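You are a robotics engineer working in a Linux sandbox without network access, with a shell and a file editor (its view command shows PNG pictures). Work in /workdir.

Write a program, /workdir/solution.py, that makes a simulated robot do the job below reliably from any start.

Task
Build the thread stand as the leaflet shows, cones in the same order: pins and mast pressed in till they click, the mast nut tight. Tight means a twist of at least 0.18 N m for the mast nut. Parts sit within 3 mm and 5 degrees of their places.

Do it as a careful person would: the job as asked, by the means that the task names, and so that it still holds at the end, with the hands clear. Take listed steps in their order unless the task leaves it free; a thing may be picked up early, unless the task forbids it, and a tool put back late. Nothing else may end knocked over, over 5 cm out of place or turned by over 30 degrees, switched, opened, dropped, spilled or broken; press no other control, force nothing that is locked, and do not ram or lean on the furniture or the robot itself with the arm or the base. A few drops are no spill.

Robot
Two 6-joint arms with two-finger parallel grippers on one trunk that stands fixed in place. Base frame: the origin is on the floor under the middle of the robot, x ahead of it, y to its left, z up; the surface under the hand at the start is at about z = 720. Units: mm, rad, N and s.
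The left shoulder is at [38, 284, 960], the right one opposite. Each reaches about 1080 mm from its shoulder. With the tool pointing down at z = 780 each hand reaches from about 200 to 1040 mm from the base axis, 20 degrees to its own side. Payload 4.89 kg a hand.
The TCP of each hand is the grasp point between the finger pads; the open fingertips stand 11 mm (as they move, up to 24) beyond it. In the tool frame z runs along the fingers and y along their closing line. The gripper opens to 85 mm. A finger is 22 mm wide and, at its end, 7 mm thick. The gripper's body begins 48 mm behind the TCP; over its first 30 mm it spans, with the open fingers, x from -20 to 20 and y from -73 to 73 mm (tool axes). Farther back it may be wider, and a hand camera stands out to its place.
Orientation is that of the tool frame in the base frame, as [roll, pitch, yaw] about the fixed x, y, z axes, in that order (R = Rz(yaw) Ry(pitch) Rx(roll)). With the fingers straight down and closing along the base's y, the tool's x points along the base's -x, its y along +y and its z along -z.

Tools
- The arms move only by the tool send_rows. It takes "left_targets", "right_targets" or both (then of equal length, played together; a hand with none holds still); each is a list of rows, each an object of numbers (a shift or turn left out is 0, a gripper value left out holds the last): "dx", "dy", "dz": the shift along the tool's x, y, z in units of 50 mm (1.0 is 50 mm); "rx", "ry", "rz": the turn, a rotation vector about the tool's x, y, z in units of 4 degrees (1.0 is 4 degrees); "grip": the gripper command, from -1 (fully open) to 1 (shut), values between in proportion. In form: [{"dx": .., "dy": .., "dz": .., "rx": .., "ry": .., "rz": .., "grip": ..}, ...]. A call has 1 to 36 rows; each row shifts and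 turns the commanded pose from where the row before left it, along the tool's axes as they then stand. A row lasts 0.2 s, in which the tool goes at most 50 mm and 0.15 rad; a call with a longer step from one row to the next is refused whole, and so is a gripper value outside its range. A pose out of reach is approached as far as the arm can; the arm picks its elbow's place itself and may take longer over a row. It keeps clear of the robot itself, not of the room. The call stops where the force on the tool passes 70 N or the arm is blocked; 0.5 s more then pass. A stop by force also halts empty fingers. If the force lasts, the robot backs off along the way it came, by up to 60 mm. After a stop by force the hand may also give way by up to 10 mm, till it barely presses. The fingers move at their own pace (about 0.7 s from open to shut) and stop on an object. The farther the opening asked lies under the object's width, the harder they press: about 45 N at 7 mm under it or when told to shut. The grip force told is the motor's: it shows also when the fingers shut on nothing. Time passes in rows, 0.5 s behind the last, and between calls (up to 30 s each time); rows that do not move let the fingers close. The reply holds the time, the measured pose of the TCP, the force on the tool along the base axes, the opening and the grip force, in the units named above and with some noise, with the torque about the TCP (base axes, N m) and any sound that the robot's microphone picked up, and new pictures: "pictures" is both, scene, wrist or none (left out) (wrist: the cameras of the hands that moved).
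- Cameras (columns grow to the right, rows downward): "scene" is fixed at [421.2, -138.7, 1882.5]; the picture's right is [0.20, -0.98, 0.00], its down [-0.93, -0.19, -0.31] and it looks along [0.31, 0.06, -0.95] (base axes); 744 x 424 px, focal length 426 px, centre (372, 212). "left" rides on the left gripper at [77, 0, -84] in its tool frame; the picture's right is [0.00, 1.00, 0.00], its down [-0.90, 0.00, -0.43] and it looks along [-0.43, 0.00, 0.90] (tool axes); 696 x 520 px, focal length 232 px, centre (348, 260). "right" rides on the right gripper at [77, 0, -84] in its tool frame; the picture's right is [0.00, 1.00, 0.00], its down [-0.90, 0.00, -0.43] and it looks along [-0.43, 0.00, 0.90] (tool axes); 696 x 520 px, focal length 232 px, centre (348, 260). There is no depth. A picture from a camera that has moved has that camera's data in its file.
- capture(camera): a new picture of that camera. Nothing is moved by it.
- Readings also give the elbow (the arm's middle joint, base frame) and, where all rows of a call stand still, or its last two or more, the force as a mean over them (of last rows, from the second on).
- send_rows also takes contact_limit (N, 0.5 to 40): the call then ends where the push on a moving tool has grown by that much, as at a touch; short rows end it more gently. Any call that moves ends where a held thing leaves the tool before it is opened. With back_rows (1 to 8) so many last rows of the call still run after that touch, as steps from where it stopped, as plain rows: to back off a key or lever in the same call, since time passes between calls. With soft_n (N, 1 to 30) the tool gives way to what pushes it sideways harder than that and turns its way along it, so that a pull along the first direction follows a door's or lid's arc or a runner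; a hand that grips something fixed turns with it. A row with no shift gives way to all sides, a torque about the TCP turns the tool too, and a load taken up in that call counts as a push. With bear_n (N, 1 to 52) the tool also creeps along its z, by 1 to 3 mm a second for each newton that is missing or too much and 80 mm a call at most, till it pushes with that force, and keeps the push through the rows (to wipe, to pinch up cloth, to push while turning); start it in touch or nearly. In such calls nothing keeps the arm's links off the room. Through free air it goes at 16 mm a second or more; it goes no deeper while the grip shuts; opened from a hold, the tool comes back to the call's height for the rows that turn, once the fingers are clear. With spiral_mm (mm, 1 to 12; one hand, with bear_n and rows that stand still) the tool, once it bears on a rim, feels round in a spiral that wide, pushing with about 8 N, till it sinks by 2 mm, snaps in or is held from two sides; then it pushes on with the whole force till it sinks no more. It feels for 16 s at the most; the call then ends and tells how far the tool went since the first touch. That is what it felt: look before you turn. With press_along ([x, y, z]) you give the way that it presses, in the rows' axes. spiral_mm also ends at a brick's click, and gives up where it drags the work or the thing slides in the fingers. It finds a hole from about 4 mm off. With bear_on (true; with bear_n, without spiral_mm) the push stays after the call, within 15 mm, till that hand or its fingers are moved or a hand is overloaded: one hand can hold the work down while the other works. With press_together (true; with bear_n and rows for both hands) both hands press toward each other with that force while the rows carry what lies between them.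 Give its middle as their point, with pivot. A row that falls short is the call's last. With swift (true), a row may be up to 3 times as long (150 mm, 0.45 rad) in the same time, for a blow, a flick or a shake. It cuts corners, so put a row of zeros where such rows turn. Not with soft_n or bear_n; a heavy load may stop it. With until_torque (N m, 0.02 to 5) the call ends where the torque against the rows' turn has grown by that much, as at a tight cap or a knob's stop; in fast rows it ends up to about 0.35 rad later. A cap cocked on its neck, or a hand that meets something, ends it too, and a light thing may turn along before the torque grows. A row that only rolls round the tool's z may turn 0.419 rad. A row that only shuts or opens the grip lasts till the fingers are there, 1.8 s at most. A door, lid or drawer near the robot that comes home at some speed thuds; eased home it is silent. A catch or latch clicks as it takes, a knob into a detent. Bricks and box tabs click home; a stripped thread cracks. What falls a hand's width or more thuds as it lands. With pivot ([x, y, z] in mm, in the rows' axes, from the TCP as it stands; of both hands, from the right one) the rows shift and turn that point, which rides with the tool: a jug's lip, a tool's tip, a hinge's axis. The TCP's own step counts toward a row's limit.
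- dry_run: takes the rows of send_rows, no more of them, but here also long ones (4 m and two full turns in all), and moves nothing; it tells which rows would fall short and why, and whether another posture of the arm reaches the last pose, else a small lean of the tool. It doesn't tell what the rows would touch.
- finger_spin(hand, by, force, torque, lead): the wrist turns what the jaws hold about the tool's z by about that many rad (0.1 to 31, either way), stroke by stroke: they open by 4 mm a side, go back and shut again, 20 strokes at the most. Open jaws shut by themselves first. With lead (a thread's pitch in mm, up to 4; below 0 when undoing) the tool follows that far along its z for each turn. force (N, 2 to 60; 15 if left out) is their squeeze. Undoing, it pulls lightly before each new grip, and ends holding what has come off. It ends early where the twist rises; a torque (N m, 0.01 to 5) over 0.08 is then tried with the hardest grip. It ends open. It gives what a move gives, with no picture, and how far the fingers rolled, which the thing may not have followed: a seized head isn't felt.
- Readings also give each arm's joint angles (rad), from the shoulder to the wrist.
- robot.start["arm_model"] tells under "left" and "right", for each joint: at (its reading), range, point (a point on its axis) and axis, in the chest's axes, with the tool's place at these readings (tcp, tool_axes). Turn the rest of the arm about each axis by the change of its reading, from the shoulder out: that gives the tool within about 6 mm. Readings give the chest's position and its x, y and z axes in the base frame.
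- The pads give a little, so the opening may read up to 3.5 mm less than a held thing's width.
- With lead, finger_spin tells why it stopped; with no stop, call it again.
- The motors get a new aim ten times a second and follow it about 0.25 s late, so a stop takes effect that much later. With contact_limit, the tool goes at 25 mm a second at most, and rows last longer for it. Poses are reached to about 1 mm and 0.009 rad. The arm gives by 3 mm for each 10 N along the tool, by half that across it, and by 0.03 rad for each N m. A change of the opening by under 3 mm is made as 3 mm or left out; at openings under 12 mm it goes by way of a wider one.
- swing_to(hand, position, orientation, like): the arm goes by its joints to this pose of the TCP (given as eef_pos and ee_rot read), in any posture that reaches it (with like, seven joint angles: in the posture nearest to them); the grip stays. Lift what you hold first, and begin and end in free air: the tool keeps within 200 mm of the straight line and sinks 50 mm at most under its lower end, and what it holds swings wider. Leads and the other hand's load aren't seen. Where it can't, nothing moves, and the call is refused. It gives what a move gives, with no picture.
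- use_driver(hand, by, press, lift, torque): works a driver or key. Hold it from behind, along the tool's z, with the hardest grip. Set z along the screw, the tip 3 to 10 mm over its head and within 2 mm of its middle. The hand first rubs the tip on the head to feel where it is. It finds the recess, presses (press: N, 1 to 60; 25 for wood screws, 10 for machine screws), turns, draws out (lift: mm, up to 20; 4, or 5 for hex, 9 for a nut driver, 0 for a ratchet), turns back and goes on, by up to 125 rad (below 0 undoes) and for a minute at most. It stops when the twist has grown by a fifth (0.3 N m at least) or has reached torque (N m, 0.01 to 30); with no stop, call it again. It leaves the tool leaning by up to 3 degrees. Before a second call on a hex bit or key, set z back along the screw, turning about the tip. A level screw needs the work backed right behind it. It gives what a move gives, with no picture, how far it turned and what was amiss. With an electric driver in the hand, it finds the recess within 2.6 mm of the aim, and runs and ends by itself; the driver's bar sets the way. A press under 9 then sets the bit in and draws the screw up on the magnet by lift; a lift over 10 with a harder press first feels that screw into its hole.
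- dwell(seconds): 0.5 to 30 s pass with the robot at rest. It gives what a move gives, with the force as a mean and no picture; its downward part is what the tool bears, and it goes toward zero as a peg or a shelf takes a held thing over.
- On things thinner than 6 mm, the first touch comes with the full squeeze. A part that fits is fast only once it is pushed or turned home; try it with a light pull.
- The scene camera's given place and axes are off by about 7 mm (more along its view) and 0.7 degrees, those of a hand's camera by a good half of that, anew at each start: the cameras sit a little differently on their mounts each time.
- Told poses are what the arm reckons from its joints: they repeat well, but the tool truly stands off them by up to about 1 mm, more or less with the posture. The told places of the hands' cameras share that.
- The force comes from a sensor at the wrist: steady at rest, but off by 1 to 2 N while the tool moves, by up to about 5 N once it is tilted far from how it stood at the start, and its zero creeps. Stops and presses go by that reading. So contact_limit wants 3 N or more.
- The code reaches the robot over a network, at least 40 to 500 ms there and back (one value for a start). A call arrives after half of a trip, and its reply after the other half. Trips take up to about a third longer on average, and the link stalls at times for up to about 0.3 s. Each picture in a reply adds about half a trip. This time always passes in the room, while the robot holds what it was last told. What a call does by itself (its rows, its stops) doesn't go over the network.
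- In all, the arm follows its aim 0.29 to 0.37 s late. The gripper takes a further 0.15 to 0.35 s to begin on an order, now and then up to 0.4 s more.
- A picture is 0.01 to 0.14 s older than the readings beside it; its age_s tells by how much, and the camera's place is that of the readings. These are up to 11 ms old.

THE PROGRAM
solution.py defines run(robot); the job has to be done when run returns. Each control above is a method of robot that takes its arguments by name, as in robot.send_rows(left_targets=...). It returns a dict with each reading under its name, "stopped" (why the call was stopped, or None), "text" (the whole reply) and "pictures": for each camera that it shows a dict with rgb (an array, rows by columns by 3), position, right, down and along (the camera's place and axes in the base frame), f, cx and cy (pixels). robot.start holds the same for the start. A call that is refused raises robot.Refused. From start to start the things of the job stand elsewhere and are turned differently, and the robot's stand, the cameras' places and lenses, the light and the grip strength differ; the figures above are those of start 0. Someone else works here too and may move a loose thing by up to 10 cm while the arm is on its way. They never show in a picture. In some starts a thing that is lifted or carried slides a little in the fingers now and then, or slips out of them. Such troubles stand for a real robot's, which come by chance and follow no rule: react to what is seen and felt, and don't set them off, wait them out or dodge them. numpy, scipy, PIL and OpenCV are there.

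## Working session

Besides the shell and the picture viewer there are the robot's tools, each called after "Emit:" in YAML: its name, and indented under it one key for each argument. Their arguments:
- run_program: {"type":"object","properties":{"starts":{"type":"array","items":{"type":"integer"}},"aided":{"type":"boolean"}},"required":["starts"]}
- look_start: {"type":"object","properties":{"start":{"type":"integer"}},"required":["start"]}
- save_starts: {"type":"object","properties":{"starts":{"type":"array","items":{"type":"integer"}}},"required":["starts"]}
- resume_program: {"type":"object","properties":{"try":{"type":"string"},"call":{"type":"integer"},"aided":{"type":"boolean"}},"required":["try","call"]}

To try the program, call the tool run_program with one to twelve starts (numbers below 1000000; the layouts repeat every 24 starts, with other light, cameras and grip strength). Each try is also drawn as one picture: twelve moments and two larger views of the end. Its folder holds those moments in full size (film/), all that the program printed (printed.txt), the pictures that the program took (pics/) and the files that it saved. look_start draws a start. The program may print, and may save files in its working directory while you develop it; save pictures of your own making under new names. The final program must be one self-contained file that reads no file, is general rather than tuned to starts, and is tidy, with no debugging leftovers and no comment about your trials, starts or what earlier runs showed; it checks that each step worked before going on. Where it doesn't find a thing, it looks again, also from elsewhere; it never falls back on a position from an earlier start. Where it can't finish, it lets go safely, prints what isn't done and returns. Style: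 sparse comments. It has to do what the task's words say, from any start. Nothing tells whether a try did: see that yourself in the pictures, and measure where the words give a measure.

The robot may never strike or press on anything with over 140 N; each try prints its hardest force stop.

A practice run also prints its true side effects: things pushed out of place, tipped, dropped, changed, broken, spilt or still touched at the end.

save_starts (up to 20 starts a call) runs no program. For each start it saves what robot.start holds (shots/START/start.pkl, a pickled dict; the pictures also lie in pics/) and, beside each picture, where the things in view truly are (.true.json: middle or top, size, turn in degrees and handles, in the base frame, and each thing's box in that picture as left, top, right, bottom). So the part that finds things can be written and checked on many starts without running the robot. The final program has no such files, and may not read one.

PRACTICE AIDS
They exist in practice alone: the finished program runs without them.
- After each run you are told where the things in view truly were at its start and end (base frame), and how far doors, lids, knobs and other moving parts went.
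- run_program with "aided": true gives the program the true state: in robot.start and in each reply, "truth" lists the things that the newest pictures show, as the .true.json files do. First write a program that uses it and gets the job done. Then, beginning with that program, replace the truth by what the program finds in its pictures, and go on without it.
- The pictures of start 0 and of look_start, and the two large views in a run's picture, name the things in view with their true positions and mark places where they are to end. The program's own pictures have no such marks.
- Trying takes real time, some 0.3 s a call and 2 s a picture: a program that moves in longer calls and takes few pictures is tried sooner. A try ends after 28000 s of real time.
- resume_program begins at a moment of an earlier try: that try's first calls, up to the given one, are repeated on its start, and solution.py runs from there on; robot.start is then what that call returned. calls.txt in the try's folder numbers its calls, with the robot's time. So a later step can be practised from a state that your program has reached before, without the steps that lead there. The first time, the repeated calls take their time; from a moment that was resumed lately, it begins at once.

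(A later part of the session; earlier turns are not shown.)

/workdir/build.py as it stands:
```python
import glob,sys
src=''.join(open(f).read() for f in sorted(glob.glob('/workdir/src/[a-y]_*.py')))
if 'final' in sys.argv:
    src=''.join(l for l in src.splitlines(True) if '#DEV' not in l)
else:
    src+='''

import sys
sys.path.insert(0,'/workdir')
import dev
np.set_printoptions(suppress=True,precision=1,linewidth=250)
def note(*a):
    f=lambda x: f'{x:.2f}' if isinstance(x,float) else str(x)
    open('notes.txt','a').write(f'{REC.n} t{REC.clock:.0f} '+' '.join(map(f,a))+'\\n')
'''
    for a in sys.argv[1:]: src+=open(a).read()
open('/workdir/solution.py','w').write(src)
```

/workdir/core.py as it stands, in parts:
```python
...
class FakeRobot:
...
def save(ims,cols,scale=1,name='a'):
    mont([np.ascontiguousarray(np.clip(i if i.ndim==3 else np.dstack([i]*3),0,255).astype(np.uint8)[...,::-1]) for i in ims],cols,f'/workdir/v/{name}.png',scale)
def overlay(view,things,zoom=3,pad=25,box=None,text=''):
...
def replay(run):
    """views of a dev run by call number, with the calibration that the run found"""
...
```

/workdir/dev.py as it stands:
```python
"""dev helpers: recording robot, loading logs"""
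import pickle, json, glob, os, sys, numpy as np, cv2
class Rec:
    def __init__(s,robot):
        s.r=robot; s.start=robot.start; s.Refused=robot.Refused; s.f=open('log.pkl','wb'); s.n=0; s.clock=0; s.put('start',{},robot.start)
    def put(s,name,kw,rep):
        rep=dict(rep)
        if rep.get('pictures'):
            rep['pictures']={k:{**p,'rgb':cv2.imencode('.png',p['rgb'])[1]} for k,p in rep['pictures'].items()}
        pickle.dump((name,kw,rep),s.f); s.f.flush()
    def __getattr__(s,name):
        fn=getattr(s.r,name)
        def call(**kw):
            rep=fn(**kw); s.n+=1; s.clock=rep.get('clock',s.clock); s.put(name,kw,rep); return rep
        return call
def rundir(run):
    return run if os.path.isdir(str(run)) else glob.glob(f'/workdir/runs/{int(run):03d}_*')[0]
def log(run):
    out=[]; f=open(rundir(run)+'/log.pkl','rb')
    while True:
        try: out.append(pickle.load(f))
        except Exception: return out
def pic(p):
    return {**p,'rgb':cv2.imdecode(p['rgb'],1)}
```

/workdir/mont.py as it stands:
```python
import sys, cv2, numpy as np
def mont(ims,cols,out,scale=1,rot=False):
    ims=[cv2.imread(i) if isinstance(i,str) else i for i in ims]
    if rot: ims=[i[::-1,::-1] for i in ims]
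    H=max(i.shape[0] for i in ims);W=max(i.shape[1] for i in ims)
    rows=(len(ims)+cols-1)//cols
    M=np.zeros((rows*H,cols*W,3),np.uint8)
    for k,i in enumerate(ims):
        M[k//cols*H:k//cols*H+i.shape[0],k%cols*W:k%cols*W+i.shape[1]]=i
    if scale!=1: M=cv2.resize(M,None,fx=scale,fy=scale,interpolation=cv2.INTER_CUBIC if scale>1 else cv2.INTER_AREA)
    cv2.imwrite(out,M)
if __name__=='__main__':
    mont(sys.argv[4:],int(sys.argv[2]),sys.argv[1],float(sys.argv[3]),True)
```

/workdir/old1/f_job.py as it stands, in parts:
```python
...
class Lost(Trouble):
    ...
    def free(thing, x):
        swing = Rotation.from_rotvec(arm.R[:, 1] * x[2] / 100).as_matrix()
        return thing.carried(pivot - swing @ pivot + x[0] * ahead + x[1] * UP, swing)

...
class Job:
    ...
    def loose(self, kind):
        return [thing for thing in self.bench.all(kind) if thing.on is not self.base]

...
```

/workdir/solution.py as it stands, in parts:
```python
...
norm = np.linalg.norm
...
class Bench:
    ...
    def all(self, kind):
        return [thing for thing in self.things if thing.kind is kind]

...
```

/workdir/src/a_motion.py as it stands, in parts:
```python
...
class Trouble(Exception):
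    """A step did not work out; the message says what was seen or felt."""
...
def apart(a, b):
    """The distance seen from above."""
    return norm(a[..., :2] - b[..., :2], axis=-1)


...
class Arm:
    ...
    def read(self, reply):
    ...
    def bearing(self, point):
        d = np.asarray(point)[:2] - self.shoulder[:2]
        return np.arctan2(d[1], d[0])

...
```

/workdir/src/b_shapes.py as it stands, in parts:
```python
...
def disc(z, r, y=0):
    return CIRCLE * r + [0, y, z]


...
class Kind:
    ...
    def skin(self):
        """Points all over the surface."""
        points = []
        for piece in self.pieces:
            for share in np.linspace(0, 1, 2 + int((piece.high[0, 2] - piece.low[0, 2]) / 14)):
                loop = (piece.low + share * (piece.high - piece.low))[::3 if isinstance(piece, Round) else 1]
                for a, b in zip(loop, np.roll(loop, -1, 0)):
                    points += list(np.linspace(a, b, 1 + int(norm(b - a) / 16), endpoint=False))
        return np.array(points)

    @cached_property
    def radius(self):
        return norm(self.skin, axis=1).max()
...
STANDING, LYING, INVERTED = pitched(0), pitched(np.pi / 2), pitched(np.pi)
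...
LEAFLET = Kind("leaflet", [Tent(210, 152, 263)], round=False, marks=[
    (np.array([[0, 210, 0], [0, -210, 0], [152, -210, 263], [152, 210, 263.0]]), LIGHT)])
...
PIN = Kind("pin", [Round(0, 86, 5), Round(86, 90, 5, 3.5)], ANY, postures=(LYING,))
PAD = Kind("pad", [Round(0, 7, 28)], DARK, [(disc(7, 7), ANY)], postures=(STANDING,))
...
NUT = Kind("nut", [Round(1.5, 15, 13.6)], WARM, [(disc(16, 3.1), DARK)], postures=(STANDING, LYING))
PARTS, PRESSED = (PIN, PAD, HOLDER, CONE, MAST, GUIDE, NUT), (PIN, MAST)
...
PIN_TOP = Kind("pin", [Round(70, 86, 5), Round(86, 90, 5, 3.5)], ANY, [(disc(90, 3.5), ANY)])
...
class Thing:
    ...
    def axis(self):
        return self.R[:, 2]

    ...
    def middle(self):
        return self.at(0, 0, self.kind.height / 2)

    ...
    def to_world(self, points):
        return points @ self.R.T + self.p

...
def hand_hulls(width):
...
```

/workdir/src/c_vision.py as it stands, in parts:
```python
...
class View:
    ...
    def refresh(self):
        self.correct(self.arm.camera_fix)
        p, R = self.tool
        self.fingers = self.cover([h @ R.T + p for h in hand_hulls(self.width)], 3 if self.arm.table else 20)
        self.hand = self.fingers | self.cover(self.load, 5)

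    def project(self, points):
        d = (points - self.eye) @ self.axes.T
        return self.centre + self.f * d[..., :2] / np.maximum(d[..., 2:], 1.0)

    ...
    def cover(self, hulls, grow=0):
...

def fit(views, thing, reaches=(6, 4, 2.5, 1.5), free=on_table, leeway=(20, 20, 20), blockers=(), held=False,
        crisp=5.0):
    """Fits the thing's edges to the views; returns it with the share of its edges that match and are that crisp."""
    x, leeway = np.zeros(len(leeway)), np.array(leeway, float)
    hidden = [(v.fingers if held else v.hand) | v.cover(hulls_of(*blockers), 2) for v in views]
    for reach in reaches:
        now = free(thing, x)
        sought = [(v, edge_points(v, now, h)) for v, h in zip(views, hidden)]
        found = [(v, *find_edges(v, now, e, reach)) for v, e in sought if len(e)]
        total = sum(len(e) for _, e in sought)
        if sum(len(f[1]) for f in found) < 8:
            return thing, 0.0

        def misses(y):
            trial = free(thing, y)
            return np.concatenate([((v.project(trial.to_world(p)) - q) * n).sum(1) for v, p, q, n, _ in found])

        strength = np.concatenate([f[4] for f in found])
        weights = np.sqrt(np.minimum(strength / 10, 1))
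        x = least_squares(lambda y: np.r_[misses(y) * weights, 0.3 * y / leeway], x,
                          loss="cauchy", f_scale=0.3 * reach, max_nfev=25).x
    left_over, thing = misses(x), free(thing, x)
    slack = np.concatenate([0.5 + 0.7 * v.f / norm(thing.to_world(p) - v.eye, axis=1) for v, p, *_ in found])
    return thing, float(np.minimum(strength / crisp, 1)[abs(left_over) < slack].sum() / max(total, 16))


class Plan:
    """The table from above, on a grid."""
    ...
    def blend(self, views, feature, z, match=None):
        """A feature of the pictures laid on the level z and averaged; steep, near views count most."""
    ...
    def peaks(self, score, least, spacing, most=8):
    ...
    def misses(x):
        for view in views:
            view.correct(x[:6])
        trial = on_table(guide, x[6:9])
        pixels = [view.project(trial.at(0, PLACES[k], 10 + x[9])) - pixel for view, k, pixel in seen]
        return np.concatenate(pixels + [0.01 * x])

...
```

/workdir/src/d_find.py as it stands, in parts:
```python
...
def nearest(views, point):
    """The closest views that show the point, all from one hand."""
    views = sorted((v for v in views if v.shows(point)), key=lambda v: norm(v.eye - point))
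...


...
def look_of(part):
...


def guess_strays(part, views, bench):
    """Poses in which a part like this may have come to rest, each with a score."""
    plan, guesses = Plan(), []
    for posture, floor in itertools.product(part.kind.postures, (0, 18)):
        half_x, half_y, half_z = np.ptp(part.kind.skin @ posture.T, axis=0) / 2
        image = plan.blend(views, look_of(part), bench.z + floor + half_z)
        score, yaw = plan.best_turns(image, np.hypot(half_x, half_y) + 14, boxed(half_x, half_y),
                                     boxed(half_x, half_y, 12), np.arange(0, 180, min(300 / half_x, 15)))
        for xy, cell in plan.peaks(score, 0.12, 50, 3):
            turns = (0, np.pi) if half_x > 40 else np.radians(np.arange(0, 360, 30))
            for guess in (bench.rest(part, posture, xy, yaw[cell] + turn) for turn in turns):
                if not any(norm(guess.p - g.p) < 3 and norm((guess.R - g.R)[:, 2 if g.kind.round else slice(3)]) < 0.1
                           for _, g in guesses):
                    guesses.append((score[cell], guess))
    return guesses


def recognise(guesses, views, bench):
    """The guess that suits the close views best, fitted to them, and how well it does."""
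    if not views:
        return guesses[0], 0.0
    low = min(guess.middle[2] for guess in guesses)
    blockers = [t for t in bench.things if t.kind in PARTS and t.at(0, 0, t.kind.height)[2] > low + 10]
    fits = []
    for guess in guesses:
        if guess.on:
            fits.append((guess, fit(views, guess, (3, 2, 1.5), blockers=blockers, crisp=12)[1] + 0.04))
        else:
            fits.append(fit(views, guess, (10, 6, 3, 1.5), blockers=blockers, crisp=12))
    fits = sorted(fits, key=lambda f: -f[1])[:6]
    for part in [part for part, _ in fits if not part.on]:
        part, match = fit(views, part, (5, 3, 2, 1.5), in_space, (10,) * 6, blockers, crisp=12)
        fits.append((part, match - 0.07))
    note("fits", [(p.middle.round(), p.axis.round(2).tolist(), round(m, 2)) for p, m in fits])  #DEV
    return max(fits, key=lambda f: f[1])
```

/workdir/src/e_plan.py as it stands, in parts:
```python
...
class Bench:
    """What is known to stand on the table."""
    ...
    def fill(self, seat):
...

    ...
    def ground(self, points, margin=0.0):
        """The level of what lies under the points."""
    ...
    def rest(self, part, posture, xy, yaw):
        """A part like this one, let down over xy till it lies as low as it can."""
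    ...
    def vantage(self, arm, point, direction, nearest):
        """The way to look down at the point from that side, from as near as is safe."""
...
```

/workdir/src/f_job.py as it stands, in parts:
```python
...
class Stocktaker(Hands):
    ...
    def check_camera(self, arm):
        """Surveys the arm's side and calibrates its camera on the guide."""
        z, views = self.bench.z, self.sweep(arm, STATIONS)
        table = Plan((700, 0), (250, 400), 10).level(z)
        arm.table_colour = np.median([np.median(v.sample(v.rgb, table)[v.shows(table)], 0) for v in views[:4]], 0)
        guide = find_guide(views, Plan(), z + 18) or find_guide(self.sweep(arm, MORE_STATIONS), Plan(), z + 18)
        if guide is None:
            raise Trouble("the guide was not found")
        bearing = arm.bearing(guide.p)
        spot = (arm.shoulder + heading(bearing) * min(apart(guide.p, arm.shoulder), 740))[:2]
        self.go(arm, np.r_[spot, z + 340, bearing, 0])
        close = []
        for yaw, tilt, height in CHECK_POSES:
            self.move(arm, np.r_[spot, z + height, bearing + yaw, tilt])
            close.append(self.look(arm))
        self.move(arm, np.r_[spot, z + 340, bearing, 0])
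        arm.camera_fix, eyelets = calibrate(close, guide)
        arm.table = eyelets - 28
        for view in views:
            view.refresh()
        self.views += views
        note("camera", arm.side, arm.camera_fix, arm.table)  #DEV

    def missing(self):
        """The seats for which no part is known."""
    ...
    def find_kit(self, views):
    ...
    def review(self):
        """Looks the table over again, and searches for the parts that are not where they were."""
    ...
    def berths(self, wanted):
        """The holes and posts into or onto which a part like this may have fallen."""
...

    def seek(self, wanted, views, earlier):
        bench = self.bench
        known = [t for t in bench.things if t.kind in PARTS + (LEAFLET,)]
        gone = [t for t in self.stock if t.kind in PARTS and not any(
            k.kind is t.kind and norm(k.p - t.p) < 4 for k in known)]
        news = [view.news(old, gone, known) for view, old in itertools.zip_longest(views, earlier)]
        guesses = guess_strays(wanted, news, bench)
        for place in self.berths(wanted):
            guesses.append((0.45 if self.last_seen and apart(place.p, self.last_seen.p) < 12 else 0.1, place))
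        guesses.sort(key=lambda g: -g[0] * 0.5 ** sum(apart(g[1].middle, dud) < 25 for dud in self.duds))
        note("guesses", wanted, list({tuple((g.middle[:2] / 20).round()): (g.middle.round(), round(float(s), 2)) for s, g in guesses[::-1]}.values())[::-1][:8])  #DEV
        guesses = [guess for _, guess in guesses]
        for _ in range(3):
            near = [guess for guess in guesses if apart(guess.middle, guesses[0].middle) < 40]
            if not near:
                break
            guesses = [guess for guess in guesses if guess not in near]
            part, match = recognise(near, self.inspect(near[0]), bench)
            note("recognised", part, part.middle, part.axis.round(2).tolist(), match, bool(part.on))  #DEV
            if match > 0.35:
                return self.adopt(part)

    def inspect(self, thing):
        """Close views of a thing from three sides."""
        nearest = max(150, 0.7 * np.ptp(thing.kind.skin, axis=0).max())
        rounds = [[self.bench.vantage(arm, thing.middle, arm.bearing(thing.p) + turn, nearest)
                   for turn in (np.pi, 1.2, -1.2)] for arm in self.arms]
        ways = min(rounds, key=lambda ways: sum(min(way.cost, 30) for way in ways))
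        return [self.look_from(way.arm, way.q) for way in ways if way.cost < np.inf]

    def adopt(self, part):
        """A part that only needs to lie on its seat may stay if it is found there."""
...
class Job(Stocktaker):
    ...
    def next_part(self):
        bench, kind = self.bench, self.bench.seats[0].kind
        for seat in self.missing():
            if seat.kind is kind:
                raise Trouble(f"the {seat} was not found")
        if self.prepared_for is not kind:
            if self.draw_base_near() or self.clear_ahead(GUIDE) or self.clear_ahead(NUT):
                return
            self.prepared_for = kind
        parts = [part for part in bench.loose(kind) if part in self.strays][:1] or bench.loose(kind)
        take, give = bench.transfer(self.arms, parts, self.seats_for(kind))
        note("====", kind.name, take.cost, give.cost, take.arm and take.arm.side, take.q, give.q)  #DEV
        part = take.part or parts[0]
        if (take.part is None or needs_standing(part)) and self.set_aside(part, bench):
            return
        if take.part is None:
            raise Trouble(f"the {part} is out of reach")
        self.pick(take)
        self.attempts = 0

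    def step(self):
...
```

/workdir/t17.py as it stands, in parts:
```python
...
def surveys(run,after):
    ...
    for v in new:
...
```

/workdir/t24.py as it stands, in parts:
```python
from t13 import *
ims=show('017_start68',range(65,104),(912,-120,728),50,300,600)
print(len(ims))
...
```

View /workdir/v/a.png

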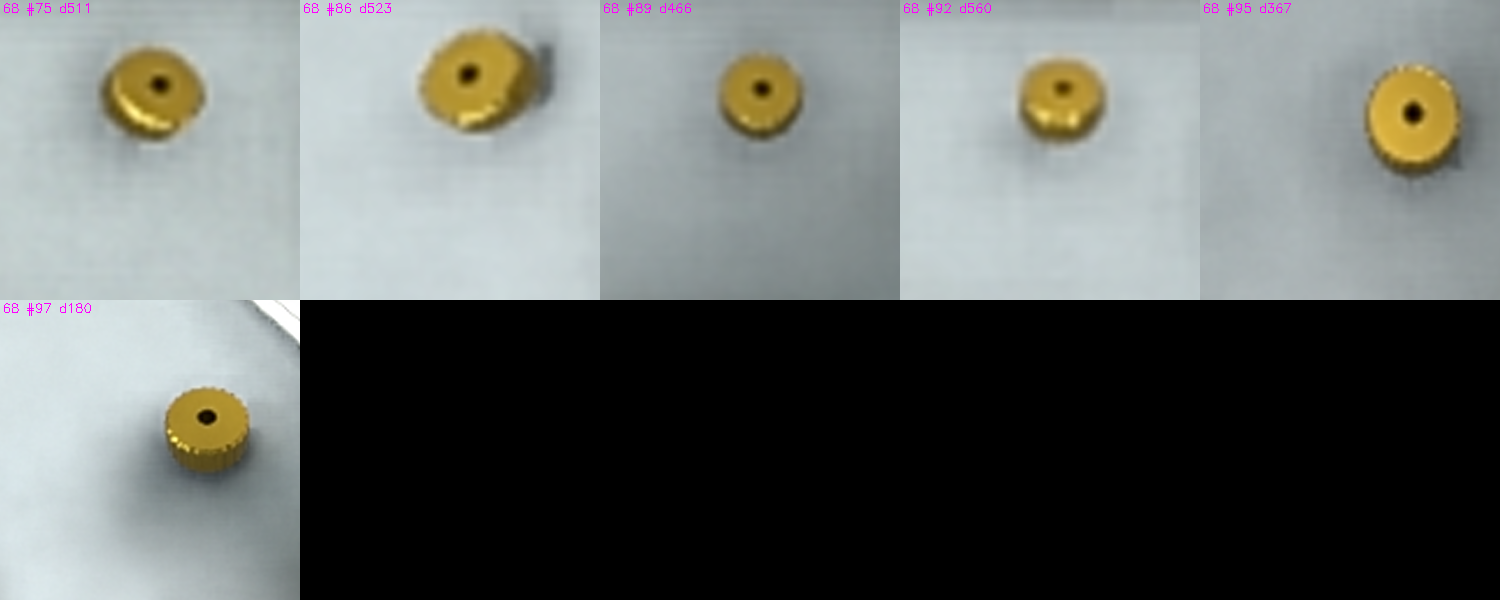

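```bash
cd /workdir && python - <<'EOF'
s=open('src/d_find.py').read()
s=s.replace("""        fits.append((part, match - 0.07))
""","""        skin = part.to_world(part.kind.skin)
        if (skin[:, 2] - bench.ground(skin, -2)).min() > -4:
            fits.append((part, match - 0.07))
""")
open('src/d_find.py','w').write(s)
s=open('src/f_job.py').read()
import re
i=s.index('        note("guesses"'); j=s.index('\n',i)
s=s[:i]+'''        note("guesses", wanted, [(g.middle.round(), round(float(s), 2)) for k, (s, g) in enumerate(guesses) if all(apart(g.middle, h.middle) > 40 for _, h in guesses[:k])][:6])  #DEV'''+s[j:]
s=s.replace('''        note("camera", arm.side, arm.camera_fix, arm.table)  #DEV
''','''        note("camera", arm.side, arm.camera_fix, arm.table)  #DEV
        dev.pickle.dump({a.side: (a.camera_fix, a.table or 720, a.table_colour) for a in self.arms}, open("cal.pkl", "wb"))  #DEV
''')
open('src/f_job.py','w').write(s)
s=open('src/c_vision.py').read()
s=s.replace("blockers=(), held=False,\n        crisp=5.0):","blockers=(), crisp=5.0):").replace("[(v.fingers if held else v.hand) | v.cover","[v.hand | v.cover")
s=s.replace("""        self.fingers = self.cover([h @ R.T + p for h in hand_hulls(self.width)], 3 if self.arm.table else 20)
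        self.hand = self.fingers | self.cover(self.load, 5)""","""        fingers = self.cover([h @ R.T + p for h in hand_hulls(self.width)], 3 if self.arm.table else 20)
        self.hand = fingers | self.cover(self.load, 5)""")
open('src/c_vision.py','w').write(s)
EOF
grep -n "\.fingers" src/*.py
cat > x_smoke.py <<'EOF'
def run(robot):
    robot = dev.Rec(robot)
    global REC; REC = robot
    job = Job(robot)
    while len(job.bench.seats) > 18: job.step()
    b=job.bench
    b.things.remove(b.loose(PAD)[0]); b.things.remove(b.loose(PIN)[0])
    job.review()
    note('after',list(map(str,job.missing())))
EOF
python t23.py | grep rec; python build.py x_smoke.py
```

```text
  rec 6 [831.  33. 743.] [-0.92  0.39  0.03] 0.88 1s
  rec 4 [ 581. -445.  725.] [1.   0.07 0.  ] 0.66 1s
  rec 4 [ 946. -135.  724.] [-0.77 -0.64  0.  ] 0.79 0s
  rec 4 [786.  -3. 743.] [-0.62  0.78  0.  ] 0.93 0s
  rec 26 [ 929. -123.  734.] [ 0.88 -0.47  0.  ] 0.73 1s
```

Emit:
run_program:
  starts: [72]
  aided: true

```text
start 72: the program ran to its end; ended at 428 s after 230 calls; force stops 0; side effects: none; picture: runs/018_start72/film.png
truly, at the start (base frame, mm): felt pad middle [677.0, -364.0, 741.0], turned 15.0 degrees; cone holder middle [655.0, 275.0, 740.0], turned -60.0 degrees; brown thread cone middle [821.0, 183.0, 778.0], turned -34.0 degrees; felt pad middle [701.0, -450.0, 741.0], turned 15.0 degrees; cone holder middle [605.0, -104.0, 740.0], turned 53.0 degrees; blue thread cone middle [769.0, 436.0, 778.0], turned -121.0 degrees; felt pad middle [760.0, -341.0, 741.0], turned 15.0 degrees; cone holder middle [1036.0, -1.0, 740.0], turned -32.0 degrees; yellow thread cone middle [1042.0, 328.0, 778.0], turned -151.0 degrees; felt pad middle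 [783.0, -428.0, 741.0], turned 15.0 degrees; cone holder middle [904.0, -104.0, 740.0], turned 177.0 degrees; white thread cone middle [1012.0, 174.0, 778.0], turned 77.0 degrees; thread guide middle [681.0, -98.0, 743.0], turned -94.0 degrees; spool pin middle [926.0, -250.0, 771.0], turned 2.0 degrees; spool pin middle [927.0, -295.0, 771.0], turned 2.0 degrees; spool pin middle [928.0, -340.0, 771.0], turned 2.0 degrees
truly, at the end (base frame, mm): felt pad middle [677.0, -364.0, 741.0], turned 15.0 degrees; cone holder middle [655.0, 275.0, 740.0], turned -60.0 degrees; brown thread cone middle [821.0, 183.0, 778.0], turned -34.0 degrees; felt pad middle [701.0, -450.0, 741.0], turned 15.0 degrees; cone holder middle [605.0, -104.0, 740.0], turned 53.0 degrees; blue thread cone middle [769.0, 436.0, 778.0], turned -121.0 degrees; felt pad middle [760.0, -341.0, 741.0], turned 15.0 degrees; cone holder middle [1036.0, -1.0, 740.0], turned -32.0 degrees; yellow thread cone middle [1042.0, 328.0, 778.0], turned -151.0 degrees; felt pad middle [783.0, -428.0, 741.0], turned 15.0 degrees; cone holder middle [904.0, -104.0, 740.0], turned 177.0 degrees; white thread cone middle [1012.0, 174.0, 778.0], turned 77.0 degrees; thread guide middle [681.0, -98.0, 743.0], turned -94.0 degrees; spool pin middle [926.0, -250.0, 771.0], turned 2.0 degrees; spool pin middle [927.0, -295.0, 771.0], turned 2.0 degrees; spool pin middle [797.0, -215.0, 771.0], turned 60.0 degrees
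```

```bash
cd /workdir && cut -c1-330 runs/018_start72/notes.txt; cat runs/018_start72/printed.txt
```

```text
35 t60 camera left [-1.9 -3.9  2.2  0.4  0.8  0.7] 720.99
70 t122 camera right [ 4.3 -0.4 -2.5  0.2  0.4 -0.4] 719.31
70 t122 stock [('base', array([797., -79.])), ('pin', array([ 926., -250.])), ('pin', array([ 927., -295.])), ('pin', array([ 929., -340.])), ('pin', array([ 930., -385.])), ('mast', array([ 931., -435.])), ('pad', array([ 700., -449.])), ('pad', array([ 783., -427.])), ('pad', array([ 677., -363.])), ('pad', array([ 759., -340.
70 t122 ==== pin 1.05 0.00 right [ 928.6 -340.   798.6   -1.     0. ] [ 797.  -214.3  798.6    0.1    0. ]
74 t140 locate rack [0.3 0.1 0. ] -0.10 0.97
76 t141 locate rack [-0.3 -0.5  0. ] -0.18 0.94
80 t148 grasp pin right [ 928.5 -340.3  798.6   -1.     0. ] [ 0.2  0.4 -0. ] 9.60 42.10 [-0.3 -1.2  0.3]
83 t153 locate base [-0.2 -0.2  0. ] -0.25 0.81
85 t154 locate base [ 0.1 -0.6  0. ] 0.15 0.73
92 t163 lower [0.4 0.1 3.7] [ 0.3 -0.3 -3.6] False
93 t166 push [ 797.4 -215.   798.6] [-0.4 -0.4  1.7] True
136 t232 guesses pin [(array([ 686., -454.,  739.]), 0.29), (array([ 826., -202.,  743.]), 0.14), (array([ 926., -250.,  771.]), 0.1), (array([ 929., -340.,  771.]), 0.1), (array([797.,  55., 771.]), 0.1), (array([797., -25., 771.]), 0.1)]
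145 t254 fits [(array([ 709., -445.,  743.]), [0.71, -0.71, -0.07], 0.25), (array([ 709., -445.,  742.]), [-0.68, 0.66, 0.31], 0.23), (array([ 684., -452.,  739.]), [-0.53, 0.82, -0.21], 0.23), (array([ 684., -452.,  740.]), [0.51, -0.84, 0.21], 0.21), (array([ 709., -444.,  742.]), [0.71, -0.7, -0.06], 0.17), (array([ 708., -44
145 t254 recognised pin [ 709.4 -444.8  742.7] [0.71, -0.71, -0.07] 0.25 False
154 t271 fits [(array([ 825., -201.,  743.]), [-0.67, -0.74, 0.0], 0.16), (array([ 827., -201.,  743.]), [0.67, 0.74, 0.0], 0.16), (array([ 825., -201.,  743.]), [-0.66, -0.75, 0.02], 0.08), (array([ 828., -201.,  744.]), [0.65, 0.76, -0.04], 0.1)]
154 t271 recognised pin [ 825.4 -201.2  743.1] [-0.67, -0.74, 0.0] 0.16 False
163 t286 fits [(array([ 739., -452.,  736.]), [-0.8, -0.57, -0.17], 0.21), (array([ 737., -452.,  735.]), [0.79, 0.6, 0.14], 0.18), (array([ 739., -452.,  737.]), [-0.79, -0.59, -0.17], 0.17), (array([ 738., -452.,  738.]), [0.77, 0.62, 0.15], 0.15)]
163 t286 recognised pin [ 738.7 -451.6  736.2] [-0.8, -0.57, -0.17] 0.21 False
163 t286 guesses pad [(array([ 700., -450.,  728.]), 0.69)]
172 t304 fits [(array([ 701., -455.,  728.]), [0.0, 0.0, 1.0], 0.32), (array([ 701., -452.,  728.]), [0.0, 0.0, 1.0], 0.26), (array([ 701., -455.,  728.]), [-0.05, -0.02, 1.0], 0.25), (array([ 701., -454.,  728.]), [-0.15, -0.05, 0.99], 0.24)]
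172 t304 recognised pad [ 701.2 -454.8  727.6] [0.0, 0.0, 1.0] 0.32 False
200 t350 guesses pin [(array([1192.,  112.,  725.]), 0.65), (array([ 406., -722.,  725.]), 0.58), (array([1192.,  734.,  725.]), 0.57), (array([1072., -568.,  725.]), 0.53), (array([358., 360., 725.]), 0.52), (array([ 926., -250.,  771.]), 0.1)]
205 t364 fits [(array([1199.,  110.,  725.]), [-0.0, 1.0, 0.0], 0.52), (array([1207.,   98.,  725.]), [0.13, -0.99, 0.0], 0.28)]
205 t364 recognised pin [1198.9  110.4  725.1] [-0.0, 1.0, 0.0] 0.52 False
205 t364 guesses pad [(array([ 700., -450.,  728.]), 0.67), (array([ 960., -494.,  724.]), 0.47), (array([1170., -592.,  724.]), 0.46)]
216 t387 fits [(array([ 701., -455.,  728.]), [0.0, 0.0, 1.0], 0.32), (array([ 701., -453.,  728.]), [0.0, 0.0, 1.0], 0.28), (array([ 701., -455.,  728.]), [-0.02, -0.01, 1.0], 0.27), (array([ 701., -454.,  727.]), [0.13, 0.02, 0.99], 0.25)]
216 t387 recognised pad [ 701.1 -454.6  727.6] [0.0, 0.0, 1.0] 0.32 False
227 t421 fits [(array([ 963., -490.,  757.]), [-0.14, 0.0, 0.99], 0.15), (array([ 963., -490.,  757.]), [0.03, 0.02, 1.0], 0.15), (array([ 963., -490.,  732.]), [-0.18, 0.25, 0.95], 0.1), (array([ 964., -491.,  732.]), [0.15, 0.27, 0.95], 0.1), (array([ 964., -490.,  732.]), [0.24, -0.2, 0.95], 0.09), (array([ 964., -491.,  732.
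227 t421 recognised pad [ 963.4 -490.3  756.7] [-0.14, 0.0, 0.99] 0.15 False
230 t427 fits [(array([1170., -584.,  724.]), [0.0, 0.0, 1.0], 0.14), (array([1153., -594.,  724.]), [0.0, 0.0, 1.0], 0.07), (array([1171., -583.,  725.]), [0.02, 0.15, 0.99], 0.06)]
230 t427 recognised pad [1169.7 -583.8  723.6] [0.0, 0.0, 1.0] 0.14 False
230 t427 after ['pad']
```

```bash
cd /workdir && python - <<'EOF'
s=open('src/b_shapes.py').read()
s=s.replace("""                    points += list(np.linspace(a, b, 1 + int(norm(b - a) / 16), endpoint=False))
        return np.array(points)
""","""                    points += list(np.linspace(a, b, 1 + int(norm(b - a) / 16), endpoint=False))
        for r in np.arange(8, self.pieces[0].low[0, 0] - 5, 10) if self.round else ():
            points += list(disc(0, r)[::4])
        return np.array(points)
""")
open('src/b_shapes.py','w').write(s)

s=open('src/c_vision.py').read()
s=s.replace('''blockers=(), crisp=5.0):
    """Fits the thing's edges to the views; returns it with the share of its edges that match and are that crisp."""''','''blockers=(), strict=False):
    """Fits the thing's edges to the views; returns it with the share of its edges that match.

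    If strict, faint edges count less, and so do edges that all face one way, as the table's own do."""''')
s=s.replace('''    left_over, thing = misses(x), free(thing, x)
    slack = np.concatenate([0.5 + 0.7 * v.f / norm(thing.to_world(p) - v.eye, axis=1) for v, p, *_ in found])
    return thing, float(np.minimum(strength / crisp, 1)[abs(left_over) < slack].sum() / max(total, 16))
''','''    thing, match = free(thing, x), 0.0
    for view, points, pixels, across, strength in found:
        points = thing.to_world(points)
        close = abs(((view.project(points) - pixels) * across).sum(1)) < 0.5 + 0.7 * view.f / norm(points - view.eye, axis=1)
        votes = close * np.minimum(strength / (12 if strict else 5), 1)
        match += votes.sum() - strict * 0.7 * norm(votes @ across)
    return thing, match / max(total, 16)
''')
open('src/c_vision.py','w').write(s)

s=open('src/d_find.py').read()
s=s.replace("crisp=12","strict=True")
s=s.replace("""        image = plan.blend(views, look_of(part), bench.z + floor + half_z)
""","""        image = plan.blend(views, look_of(part), bench.z + floor + half_z) * (plan.xy[..., 0] < bench.wall + 40)
""")
s=s.replace("plan.peaks(score, 0.12, 50, 3)","plan.peaks(score, 0.12, 50, 5)")
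open('src/d_find.py','w').write(s)

s=open('src/f_job.py').read()
i=s.index("        guesses = guess_strays(wanted, news, bench)"); j=s.index("    def inspect(")
s=s[:i]+'''        guesses = guess_strays(wanted, news, bench) + [(0.2, place) for place in self.berths(wanted)]
        guesses, leads = sorted(guesses, key=lambda g: -g[0]), []
        while guesses:
            score, spot = guesses[0][0], guesses[0][1].middle
            near = [guess for _, guess in guesses if apart(guess.middle, spot) < 35]
            guesses = [g for g in guesses if g[1] not in near]
            part, match = recognise(near, nearest(views, spot), bench)
            leads.append(((score + 2 * match) * 0.5 ** sum(apart(spot, dud) < 35 for dud in self.duds), part, near))
        leads.sort(key=lambda lead: -lead[0])
        note("guesses", wanted, [(p.middle.round(), round(float(s), 2)) for s, p, _ in leads[:6]])  #DEV
        best, found = 0.3, None
        for _, part, near in leads[:3]:
            part, match = recognise(near, self.inspect(part), bench)
            note("recognised", part, part.middle, part.axis.round(2).tolist(), match, bool(part.on))  #DEV
            if match > best:
                best, found = match, part
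            if best > 0.45:
                break
        if found:
            self.adopt(found)

'''+s[j:]
s=s.replace("""        nearest = max(150, 0.7 * np.ptp(thing.kind.skin, axis=0).max())
        rounds = [[self.bench.vantage(arm, thing.middle, arm.bearing(thing.p) + turn, nearest)""","""        height = max(150, 0.7 * np.ptp(thing.kind.skin, axis=0).max())
        rounds = [[self.bench.vantage(arm, thing.middle, arm.bearing(thing.p) + turn, height)""")
s=s.replace("""        if take.part is None:
            raise Trouble(f"the {part} is out of reach")
""","""        if take.part is None:
            bench.things.remove(part)
            self.duds.append(part.middle)
            raise Trouble(f"the {part} is out of reach")
""")
open('src/f_job.py','w').write(s)
s=open('src/d_find.py').read()
s=s.replace('''    note("fits", [(p.middle.round(), p.axis.round(2).tolist(), round(m, 2)) for p, m in fits])  #DEV
''','')
open('src/d_find.py','w').write(s)
EOF
cat > t25.py <<'EOF'
# re-run recognise on run 018's inspections
from core import *
L,view,z=replay('018_start72')
ids=[i for i in range(len(L)) if L[i][0]=='capture']
j=Job(FakeRobot(L[0][2])); b=j.bench; b.z=z
ref=[view(i) for i in ids[:6]+ids[12:18]]; j.find_kit(ref); j.stock=[copy.copy(t) for t in b.things]; j.views=ref
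b.things.remove([t for t in b.all(PIN) if abs(t.p[1]+340)<5][0]); b.fill([s for s in b.seats if s.kind is PIN and s.p[1]<-200][0])
b.things.remove(b.loose(PAD)[0]); b.things.remove(b.loose(PIN)[0])
new=[view(i) for i in ids if 95<i<=136]; more=[view(i) for i in ids if 172<i<=200]; print(len(new),len(more))
note=print
j.inspect=lambda t: nearest([view(i) for i in ids if i>95],t.middle)
for vs,old in ((more,[]),(new,ref)):
  for s in j.missing():
    t0=time.time(); j.adopt=lambda p:print('ADOPT',p,p.middle); j.seek(s,vs,old); print(time.time()-t0)
EOF
python t25.py; python t23.py | grep rec
```

```text
12 8
ADOPT pin [405.04 326.92 922.31]
5.489872932434082
ADOPT pad [ 760.04 -340.55  741.64]
4.8955183029174805
ADOPT pin [ 925.58 -249.73  771.15]
4.854206800460815
ADOPT pad [ 760.08 -340.47  741.78]
4.931111812591553
  rec 6 [835.  31. 741.] [-0.89  0.38  0.24] 0.67 1s
  rec 4 [ 581. -445.  725.] [1.   0.07 0.  ] 0.58 0s
  rec 4 [ 947. -134.  724.] [0.78 0.62 0.  ] 0.69 1s
  rec 4 [786.  -3. 743.] [-0.62  0.78  0.  ] 0.84 1s
  rec 26 [ 929. -123.  734.] [ 0.88 -0.47  0.  ] 0.72 1s
```

```bash
cd /workdir && python - <<'EOF'
s=open('src/d_find.py').read()
s=s.replace("""    for part in [part for part, _ in fits if not part.on]:
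        part, match = fit(views, part, (5, 3, 2, 1.5), in_space, (10,) * 6, blockers, strict=True)
        skin = part.to_world(part.kind.skin)
        if (skin[:, 2] - bench.ground(skin, -2)).min() > -4:
            fits.append((part, match - 0.07))
""","""    for flat in [part for part, _ in fits if not part.on]:
        part, match = fit(views, flat, (5, 3, 2, 1.5), in_space, (10,) * 6, blockers, strict=True)
        skin = part.to_world(part.kind.skin)
        if (skin[:, 2] - bench.ground(skin, -2)).min() > -4 and norm(part.middle - flat.middle) < 25:
            fits.append((part, match - 0.07))
""")
open('src/d_find.py','w').write(s)
EOF
sed -i 's/^note=print/import core; core.note=print/' t25.py; python t25.py | cut -c1-260
cat > t26.py <<'EOF'
from core import *
L,view,z=replay('017_start68')
b=Bench(); b.z=z; ims=[]
for ids in ((89,75),(95,97),(97,),(86,92)):
    vs=[view(i) for i in ids]
    for post in (STANDING,LYING):
        fs=[fit(vs,b.rest(Thing(NUT,np.zeros(3)),post,np.array([928,-128.]),y),(10,6,3,1.5),strict=True) for y in np.arange(0,6.2,.5)]
        t,m=max(fs,key=lambda f:f[1]); print(ids,t.middle,t.axis,m)
        ims+=[overlay(vs[0],[t],300,pad=10,text=f'{m:.2f}')]
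save(ims,4)
EOF
python t26.py
```

```text
12 8
guesses pin [(array([ 928., -340.,  771.]), 1.77), (array([386., 187., 725.]), 1.38), (array([1137., -112.,  725.]), 1.18), (array([ 926., -250.,  771.]), 1.17), (array([ 423., -730.,  725.]), 1.14), (array([1190., -134.,  725.]), 1.1)]
recognised pin [ 927.88 -339.7   771.15] [0.0, 0.0, 1.0] 0.22154559140687566 True
recognised pin [385.81 186.69 725.15] [0.0, 1.0, 0.0] 0.44326445510261564 False
recognised pin [1155.3  -127.11  725.15] [-1.0, -0.0, 0.0] 0.292032249058548 False
ADOPT pin [385.81 186.69 725.15]
7.8167219161987305
guesses pad [(array([ 759., -340.,  742.]), 2.22), (array([1165., -593.,  724.]), 1.2), (array([1098., -588.,  724.]), 0.96), (array([ 985., -397.,  763.]), 0.82), (array([ 966., -483.,  724.]), 0.55)]
recognised pad [ 760.04 -340.55  741.64] [0.0, 0.0, 1.0] 0.7000955433051447 False
ADOPT pad [ 760.04 -340.55  741.64]
5.036984205245972
guesses pin [(array([ 926., -250.,  771.]), 1.06), (array([796.,  56., 771.]), 1.05), (array([796., -24., 771.]), 1.0), (array([ 796., -134.,  771.]), 1.0), (array([ 928., -340.,  771.]), 0.85), (array([ 743., -359.,  740.]), 0.82)]
recognised pin [ 925.58 -249.73  771.15] [0.0, 0.0, 1.0] 0.45308557490467133 True
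ADOPT pin [ 925.58 -249.73  771.15]
6.495501279830933
guesses pad [(array([ 760., -340.,  742.]), 1.99)]
recognised pad [ 760.08 -340.47  741.78] [0.03, 0.05, 1.0] 0.7027426588434562 False
ADOPT pad [ 760.08 -340.47  741.78]
4.951462984085083
(89, 75) [ 930.23 -123.41  727.71] [0. 0. 1.] 0.6776887024613659
(89, 75) [ 928.86 -123.11  733.81] [ 1.   -0.08  0.  ] 0.5974038900357808
(95, 97) [ 931.15 -124.75  727.71] [0. 0. 1.] 0.7248052103623073
(95, 97) [ 929.6  -126.93  733.81] [-0.12  0.99  0.  ] 0.3699926571565516
(97,) [ 931.16 -124.78  727.71] [0. 0. 1.] 0.7337028112981377
(97,) [ 929.62 -127.35  733.81] [0.97 0.26 0.  ] 0.5020150219938797
(86, 92) [ 930.65 -124.54  727.71] [0. 0. 1.] 0.6370203502024636
(86, 92) [ 929.93 -126.21  733.81] [0.83 0.56 0.  ] 0.5048067447513624
```

View /workdir/v/a.png

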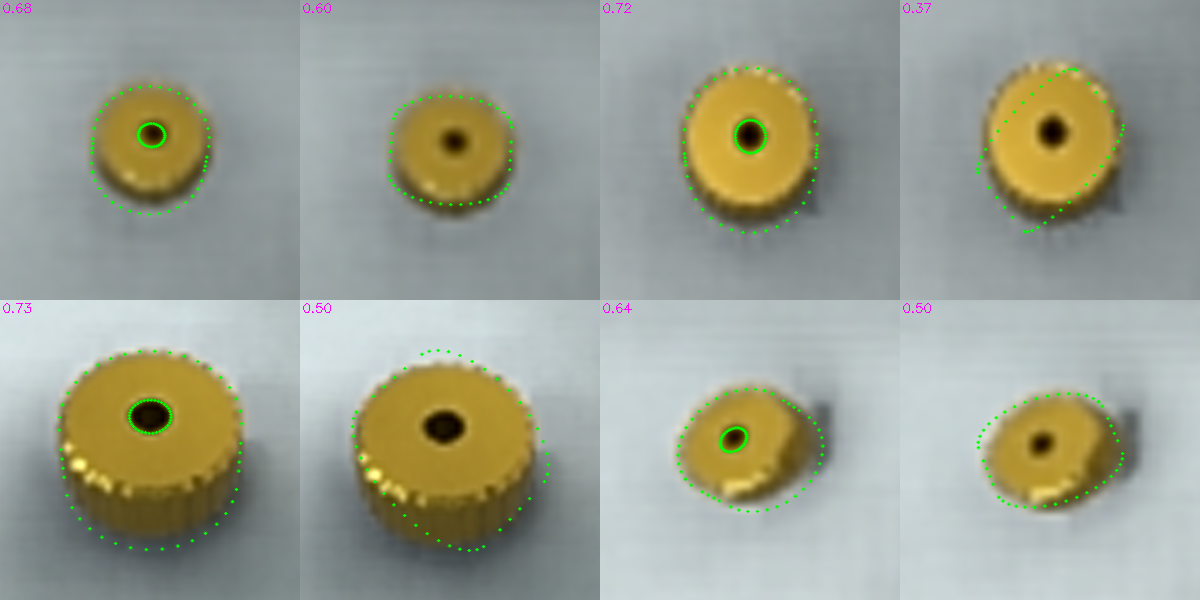

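```bash
cd /workdir && python - <<'EOF'
s=open('src/d_find.py').read()
s=s.replace("""            fits.append((guess, fit(views, guess, (3, 2, 1.5), blockers=blockers, strict=True)[1] + 0.04))
""","""            exposed = Thing(PIN_TOP, guess.p) if guess.kind is PIN else guess
            found, match = fit(views, exposed, (8, 5, 3, 1.5), blockers=blockers, strict=True)
            fits.append((guess, (match + 0.04) * (apart(found.p, guess.p) < 9)))
""")
s=s.replace("""    plan, guesses = Plan(), []
    for posture, floor""","""    plan, guesses = Plan(((bench.wall + 430) / 2, 0), ((bench.wall - 390) / 2, 780)), []
    for posture, floor""").replace(" * (plan.xy[..., 0] < bench.wall + 40)","")
open('src/d_find.py','w').write(s)
s=open('src/c_vision.py').read()
s=s.replace("match / max(total, 16)","match / max(total, 60 if strict else 16)")
open('src/c_vision.py','w').write(s)
s=open('t23.py').read()
s=s.replace("    near=[g","    if kind is NUT: out.append(str([(g.middle.round(),g.axis.round(1),round(float(s),2)) for s,g in gs if g.upright])+str([(str(t),t.p.round()) for t in known]))\n    near=[g")
open('t23.py','w').write(s)
EOF
python t25.py | cut -c1-260;  python t23.py | tail -3
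```

```text
12 8
guesses pin [(array([ 926., -250.,  771.]), 1.49), (array([1164., -604.,  725.]), 1.33), (array([1128., -106.,  725.]), 0.99), (array([1000., -274.,  725.]), 0.98), (array([1116., -567.,  725.]), 0.95), (array([ 992., -355.,  725.]), 0.95)]
recognised pin [ 925.58 -249.73  771.15] [0.0, 0.0, 1.0] 0.789558643983266 True
ADOPT pin [ 925.58 -249.73  771.15]
4.649351119995117
guesses pad [(array([ 759., -340.,  742.]), 2.22), (array([1149., -589.,  724.]), 1.1), (array([1096., -581.,  724.]), 1.1), (array([ 985., -397.,  763.]), 0.82), (array([ 966., -483.,  724.]), 0.55)]
recognised pad [ 760.04 -340.55  741.64] [0.0, 0.0, 1.0] 0.7000955433051447 False
ADOPT pad [ 760.04 -340.55  741.64]
3.280510902404785
guesses pin [(array([ 926., -250.,  771.]), 1.44), (array([ 743., -359.,  740.]), 0.82), (array([ 928., -342.,  765.]), 0.81), (array([ 835., -206.,  743.]), 0.68), (array([ 796., -134.,  771.]), 0.53), (array([796.,  56., 771.]), 0.49)]
recognised pin [ 925.58 -249.73  771.15] [0.0, 0.0, 1.0] 0.789558643983266 True
ADOPT pin [ 925.58 -249.73  771.15]
4.747325658798218
guesses pad [(array([ 760., -340.,  742.]), 1.99)]
recognised pad [ 760.08 -340.47  741.78] [0.03, 0.05, 1.0] 0.7027426588434562 False
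ADOPT pad [ 760.08 -340.47  741.78]
3.682279348373413
  truth []
  [(array([ 912., -120.,  734.]), [1.0, 0.0, 0.0], 0.27), (array([ 902., -108.,  734.]), [1.0, 0.0, 0.0], 0.14), (array([ 904., -118.,  728.]), [0.0, 0.0, 1.0], 0.12), (array([1148., -614.,  734.]), [-0.97, 0.26, 0.0], 0.12)]
  rec 26 [ 929. -123.  734.] [ 0.88 -0.47  0.  ] 0.53 1s
```

```bash
cd /workdir && python t23.py | tail -4 | cut -c1-1500; cat >> t23.py <<'EOF'
run='017_start68'; L,view,z=replay(run); ref,new,z=surveys(run,65)
j=Job(FakeRobot(L[0][2])); b=j.bench; b.z=z; j.find_kit(ref)
ref=[min((r for r in ref if r.arm.side==v.arm.side),key=lambda r:norm(r.eye-v.eye)) for v in new]
known=[t for t in b.things if t.kind in PARTS+(LEAFLET,) and t.kind is not NUT]
news=[v.news(o,b.all(NUT),known) for v,o in zip(new,ref)]
plan=Plan((920,-100),(120,120),1.)
save([plan.blend([v],brassiness,z+8)*255 for v in news]+[plan.blend(news,brassiness,z+8)*255,plan.blend(new,brassiness,z+8)*255],5)
EOF
python t23.py >/dev/null
```

```text
017_start68 65 nut 4s mounted ['pin', 'pin']
  truth []
  [(array([ 912., -120.,  734.]), [1.0, 0.0, 0.0], 0.27), (array([ 902., -108.,  734.]), [1.0, 0.0, 0.0], 0.14), (array([ 904., -118.,  728.]), [0.0, 0.0, 1.0], 0.12), (array([1148., -614.,  734.]), [-0.97, 0.26, 0.0], 0.12)]
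  rec 26 [ 929. -123.  734.] [ 0.88 -0.47  0.  ] 0.53 1s
```

View /workdir/v/a.png

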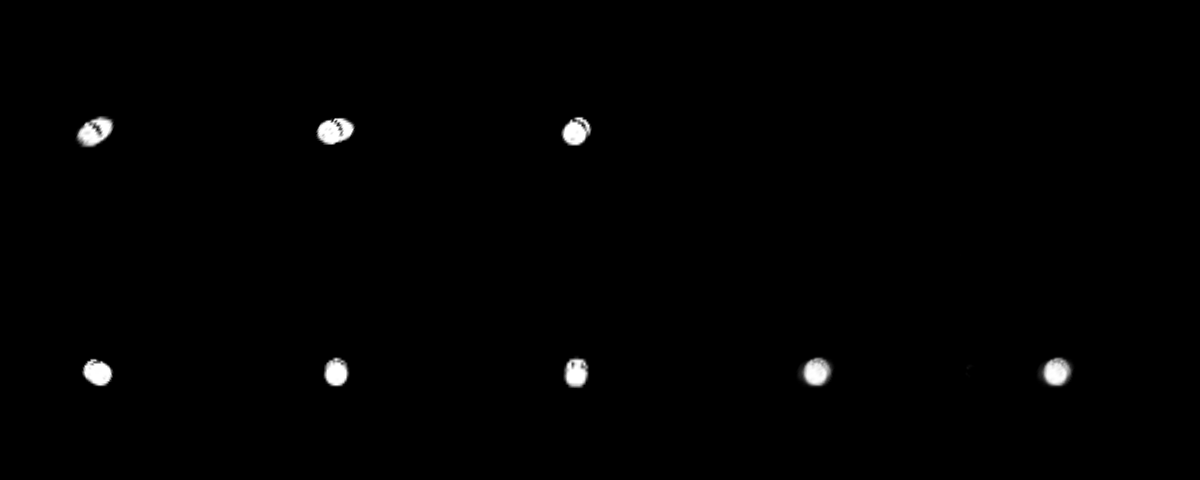

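```bash
cd /workdir && python build.py && python t8.py 0 23 2>&1 | cut -c1-300
```

```text
 0 pir0/1 pir0/1 pir0/1 pir20/2 par0/5 par0/5 par0/5 par0/5 hol0/0 hor0/0 hor10/1 hor40/6 col0/0 col0/0 col30/2 col30/2 mar45/3 gur0/2 nur0/0 20s gap19
23 DRAG [guide>[ 631. -130.] 5] pir20/2 pir-10/2 pir10/2 pir20/2 par0/5 par0/5 par0/5 par10/6 hol0/0 hor0/0 hol0/0 hol40/3 col10/1 col10/1 col20/1 col30/2 mar45/3 gur10/1 nur0/1 20s gap19
```

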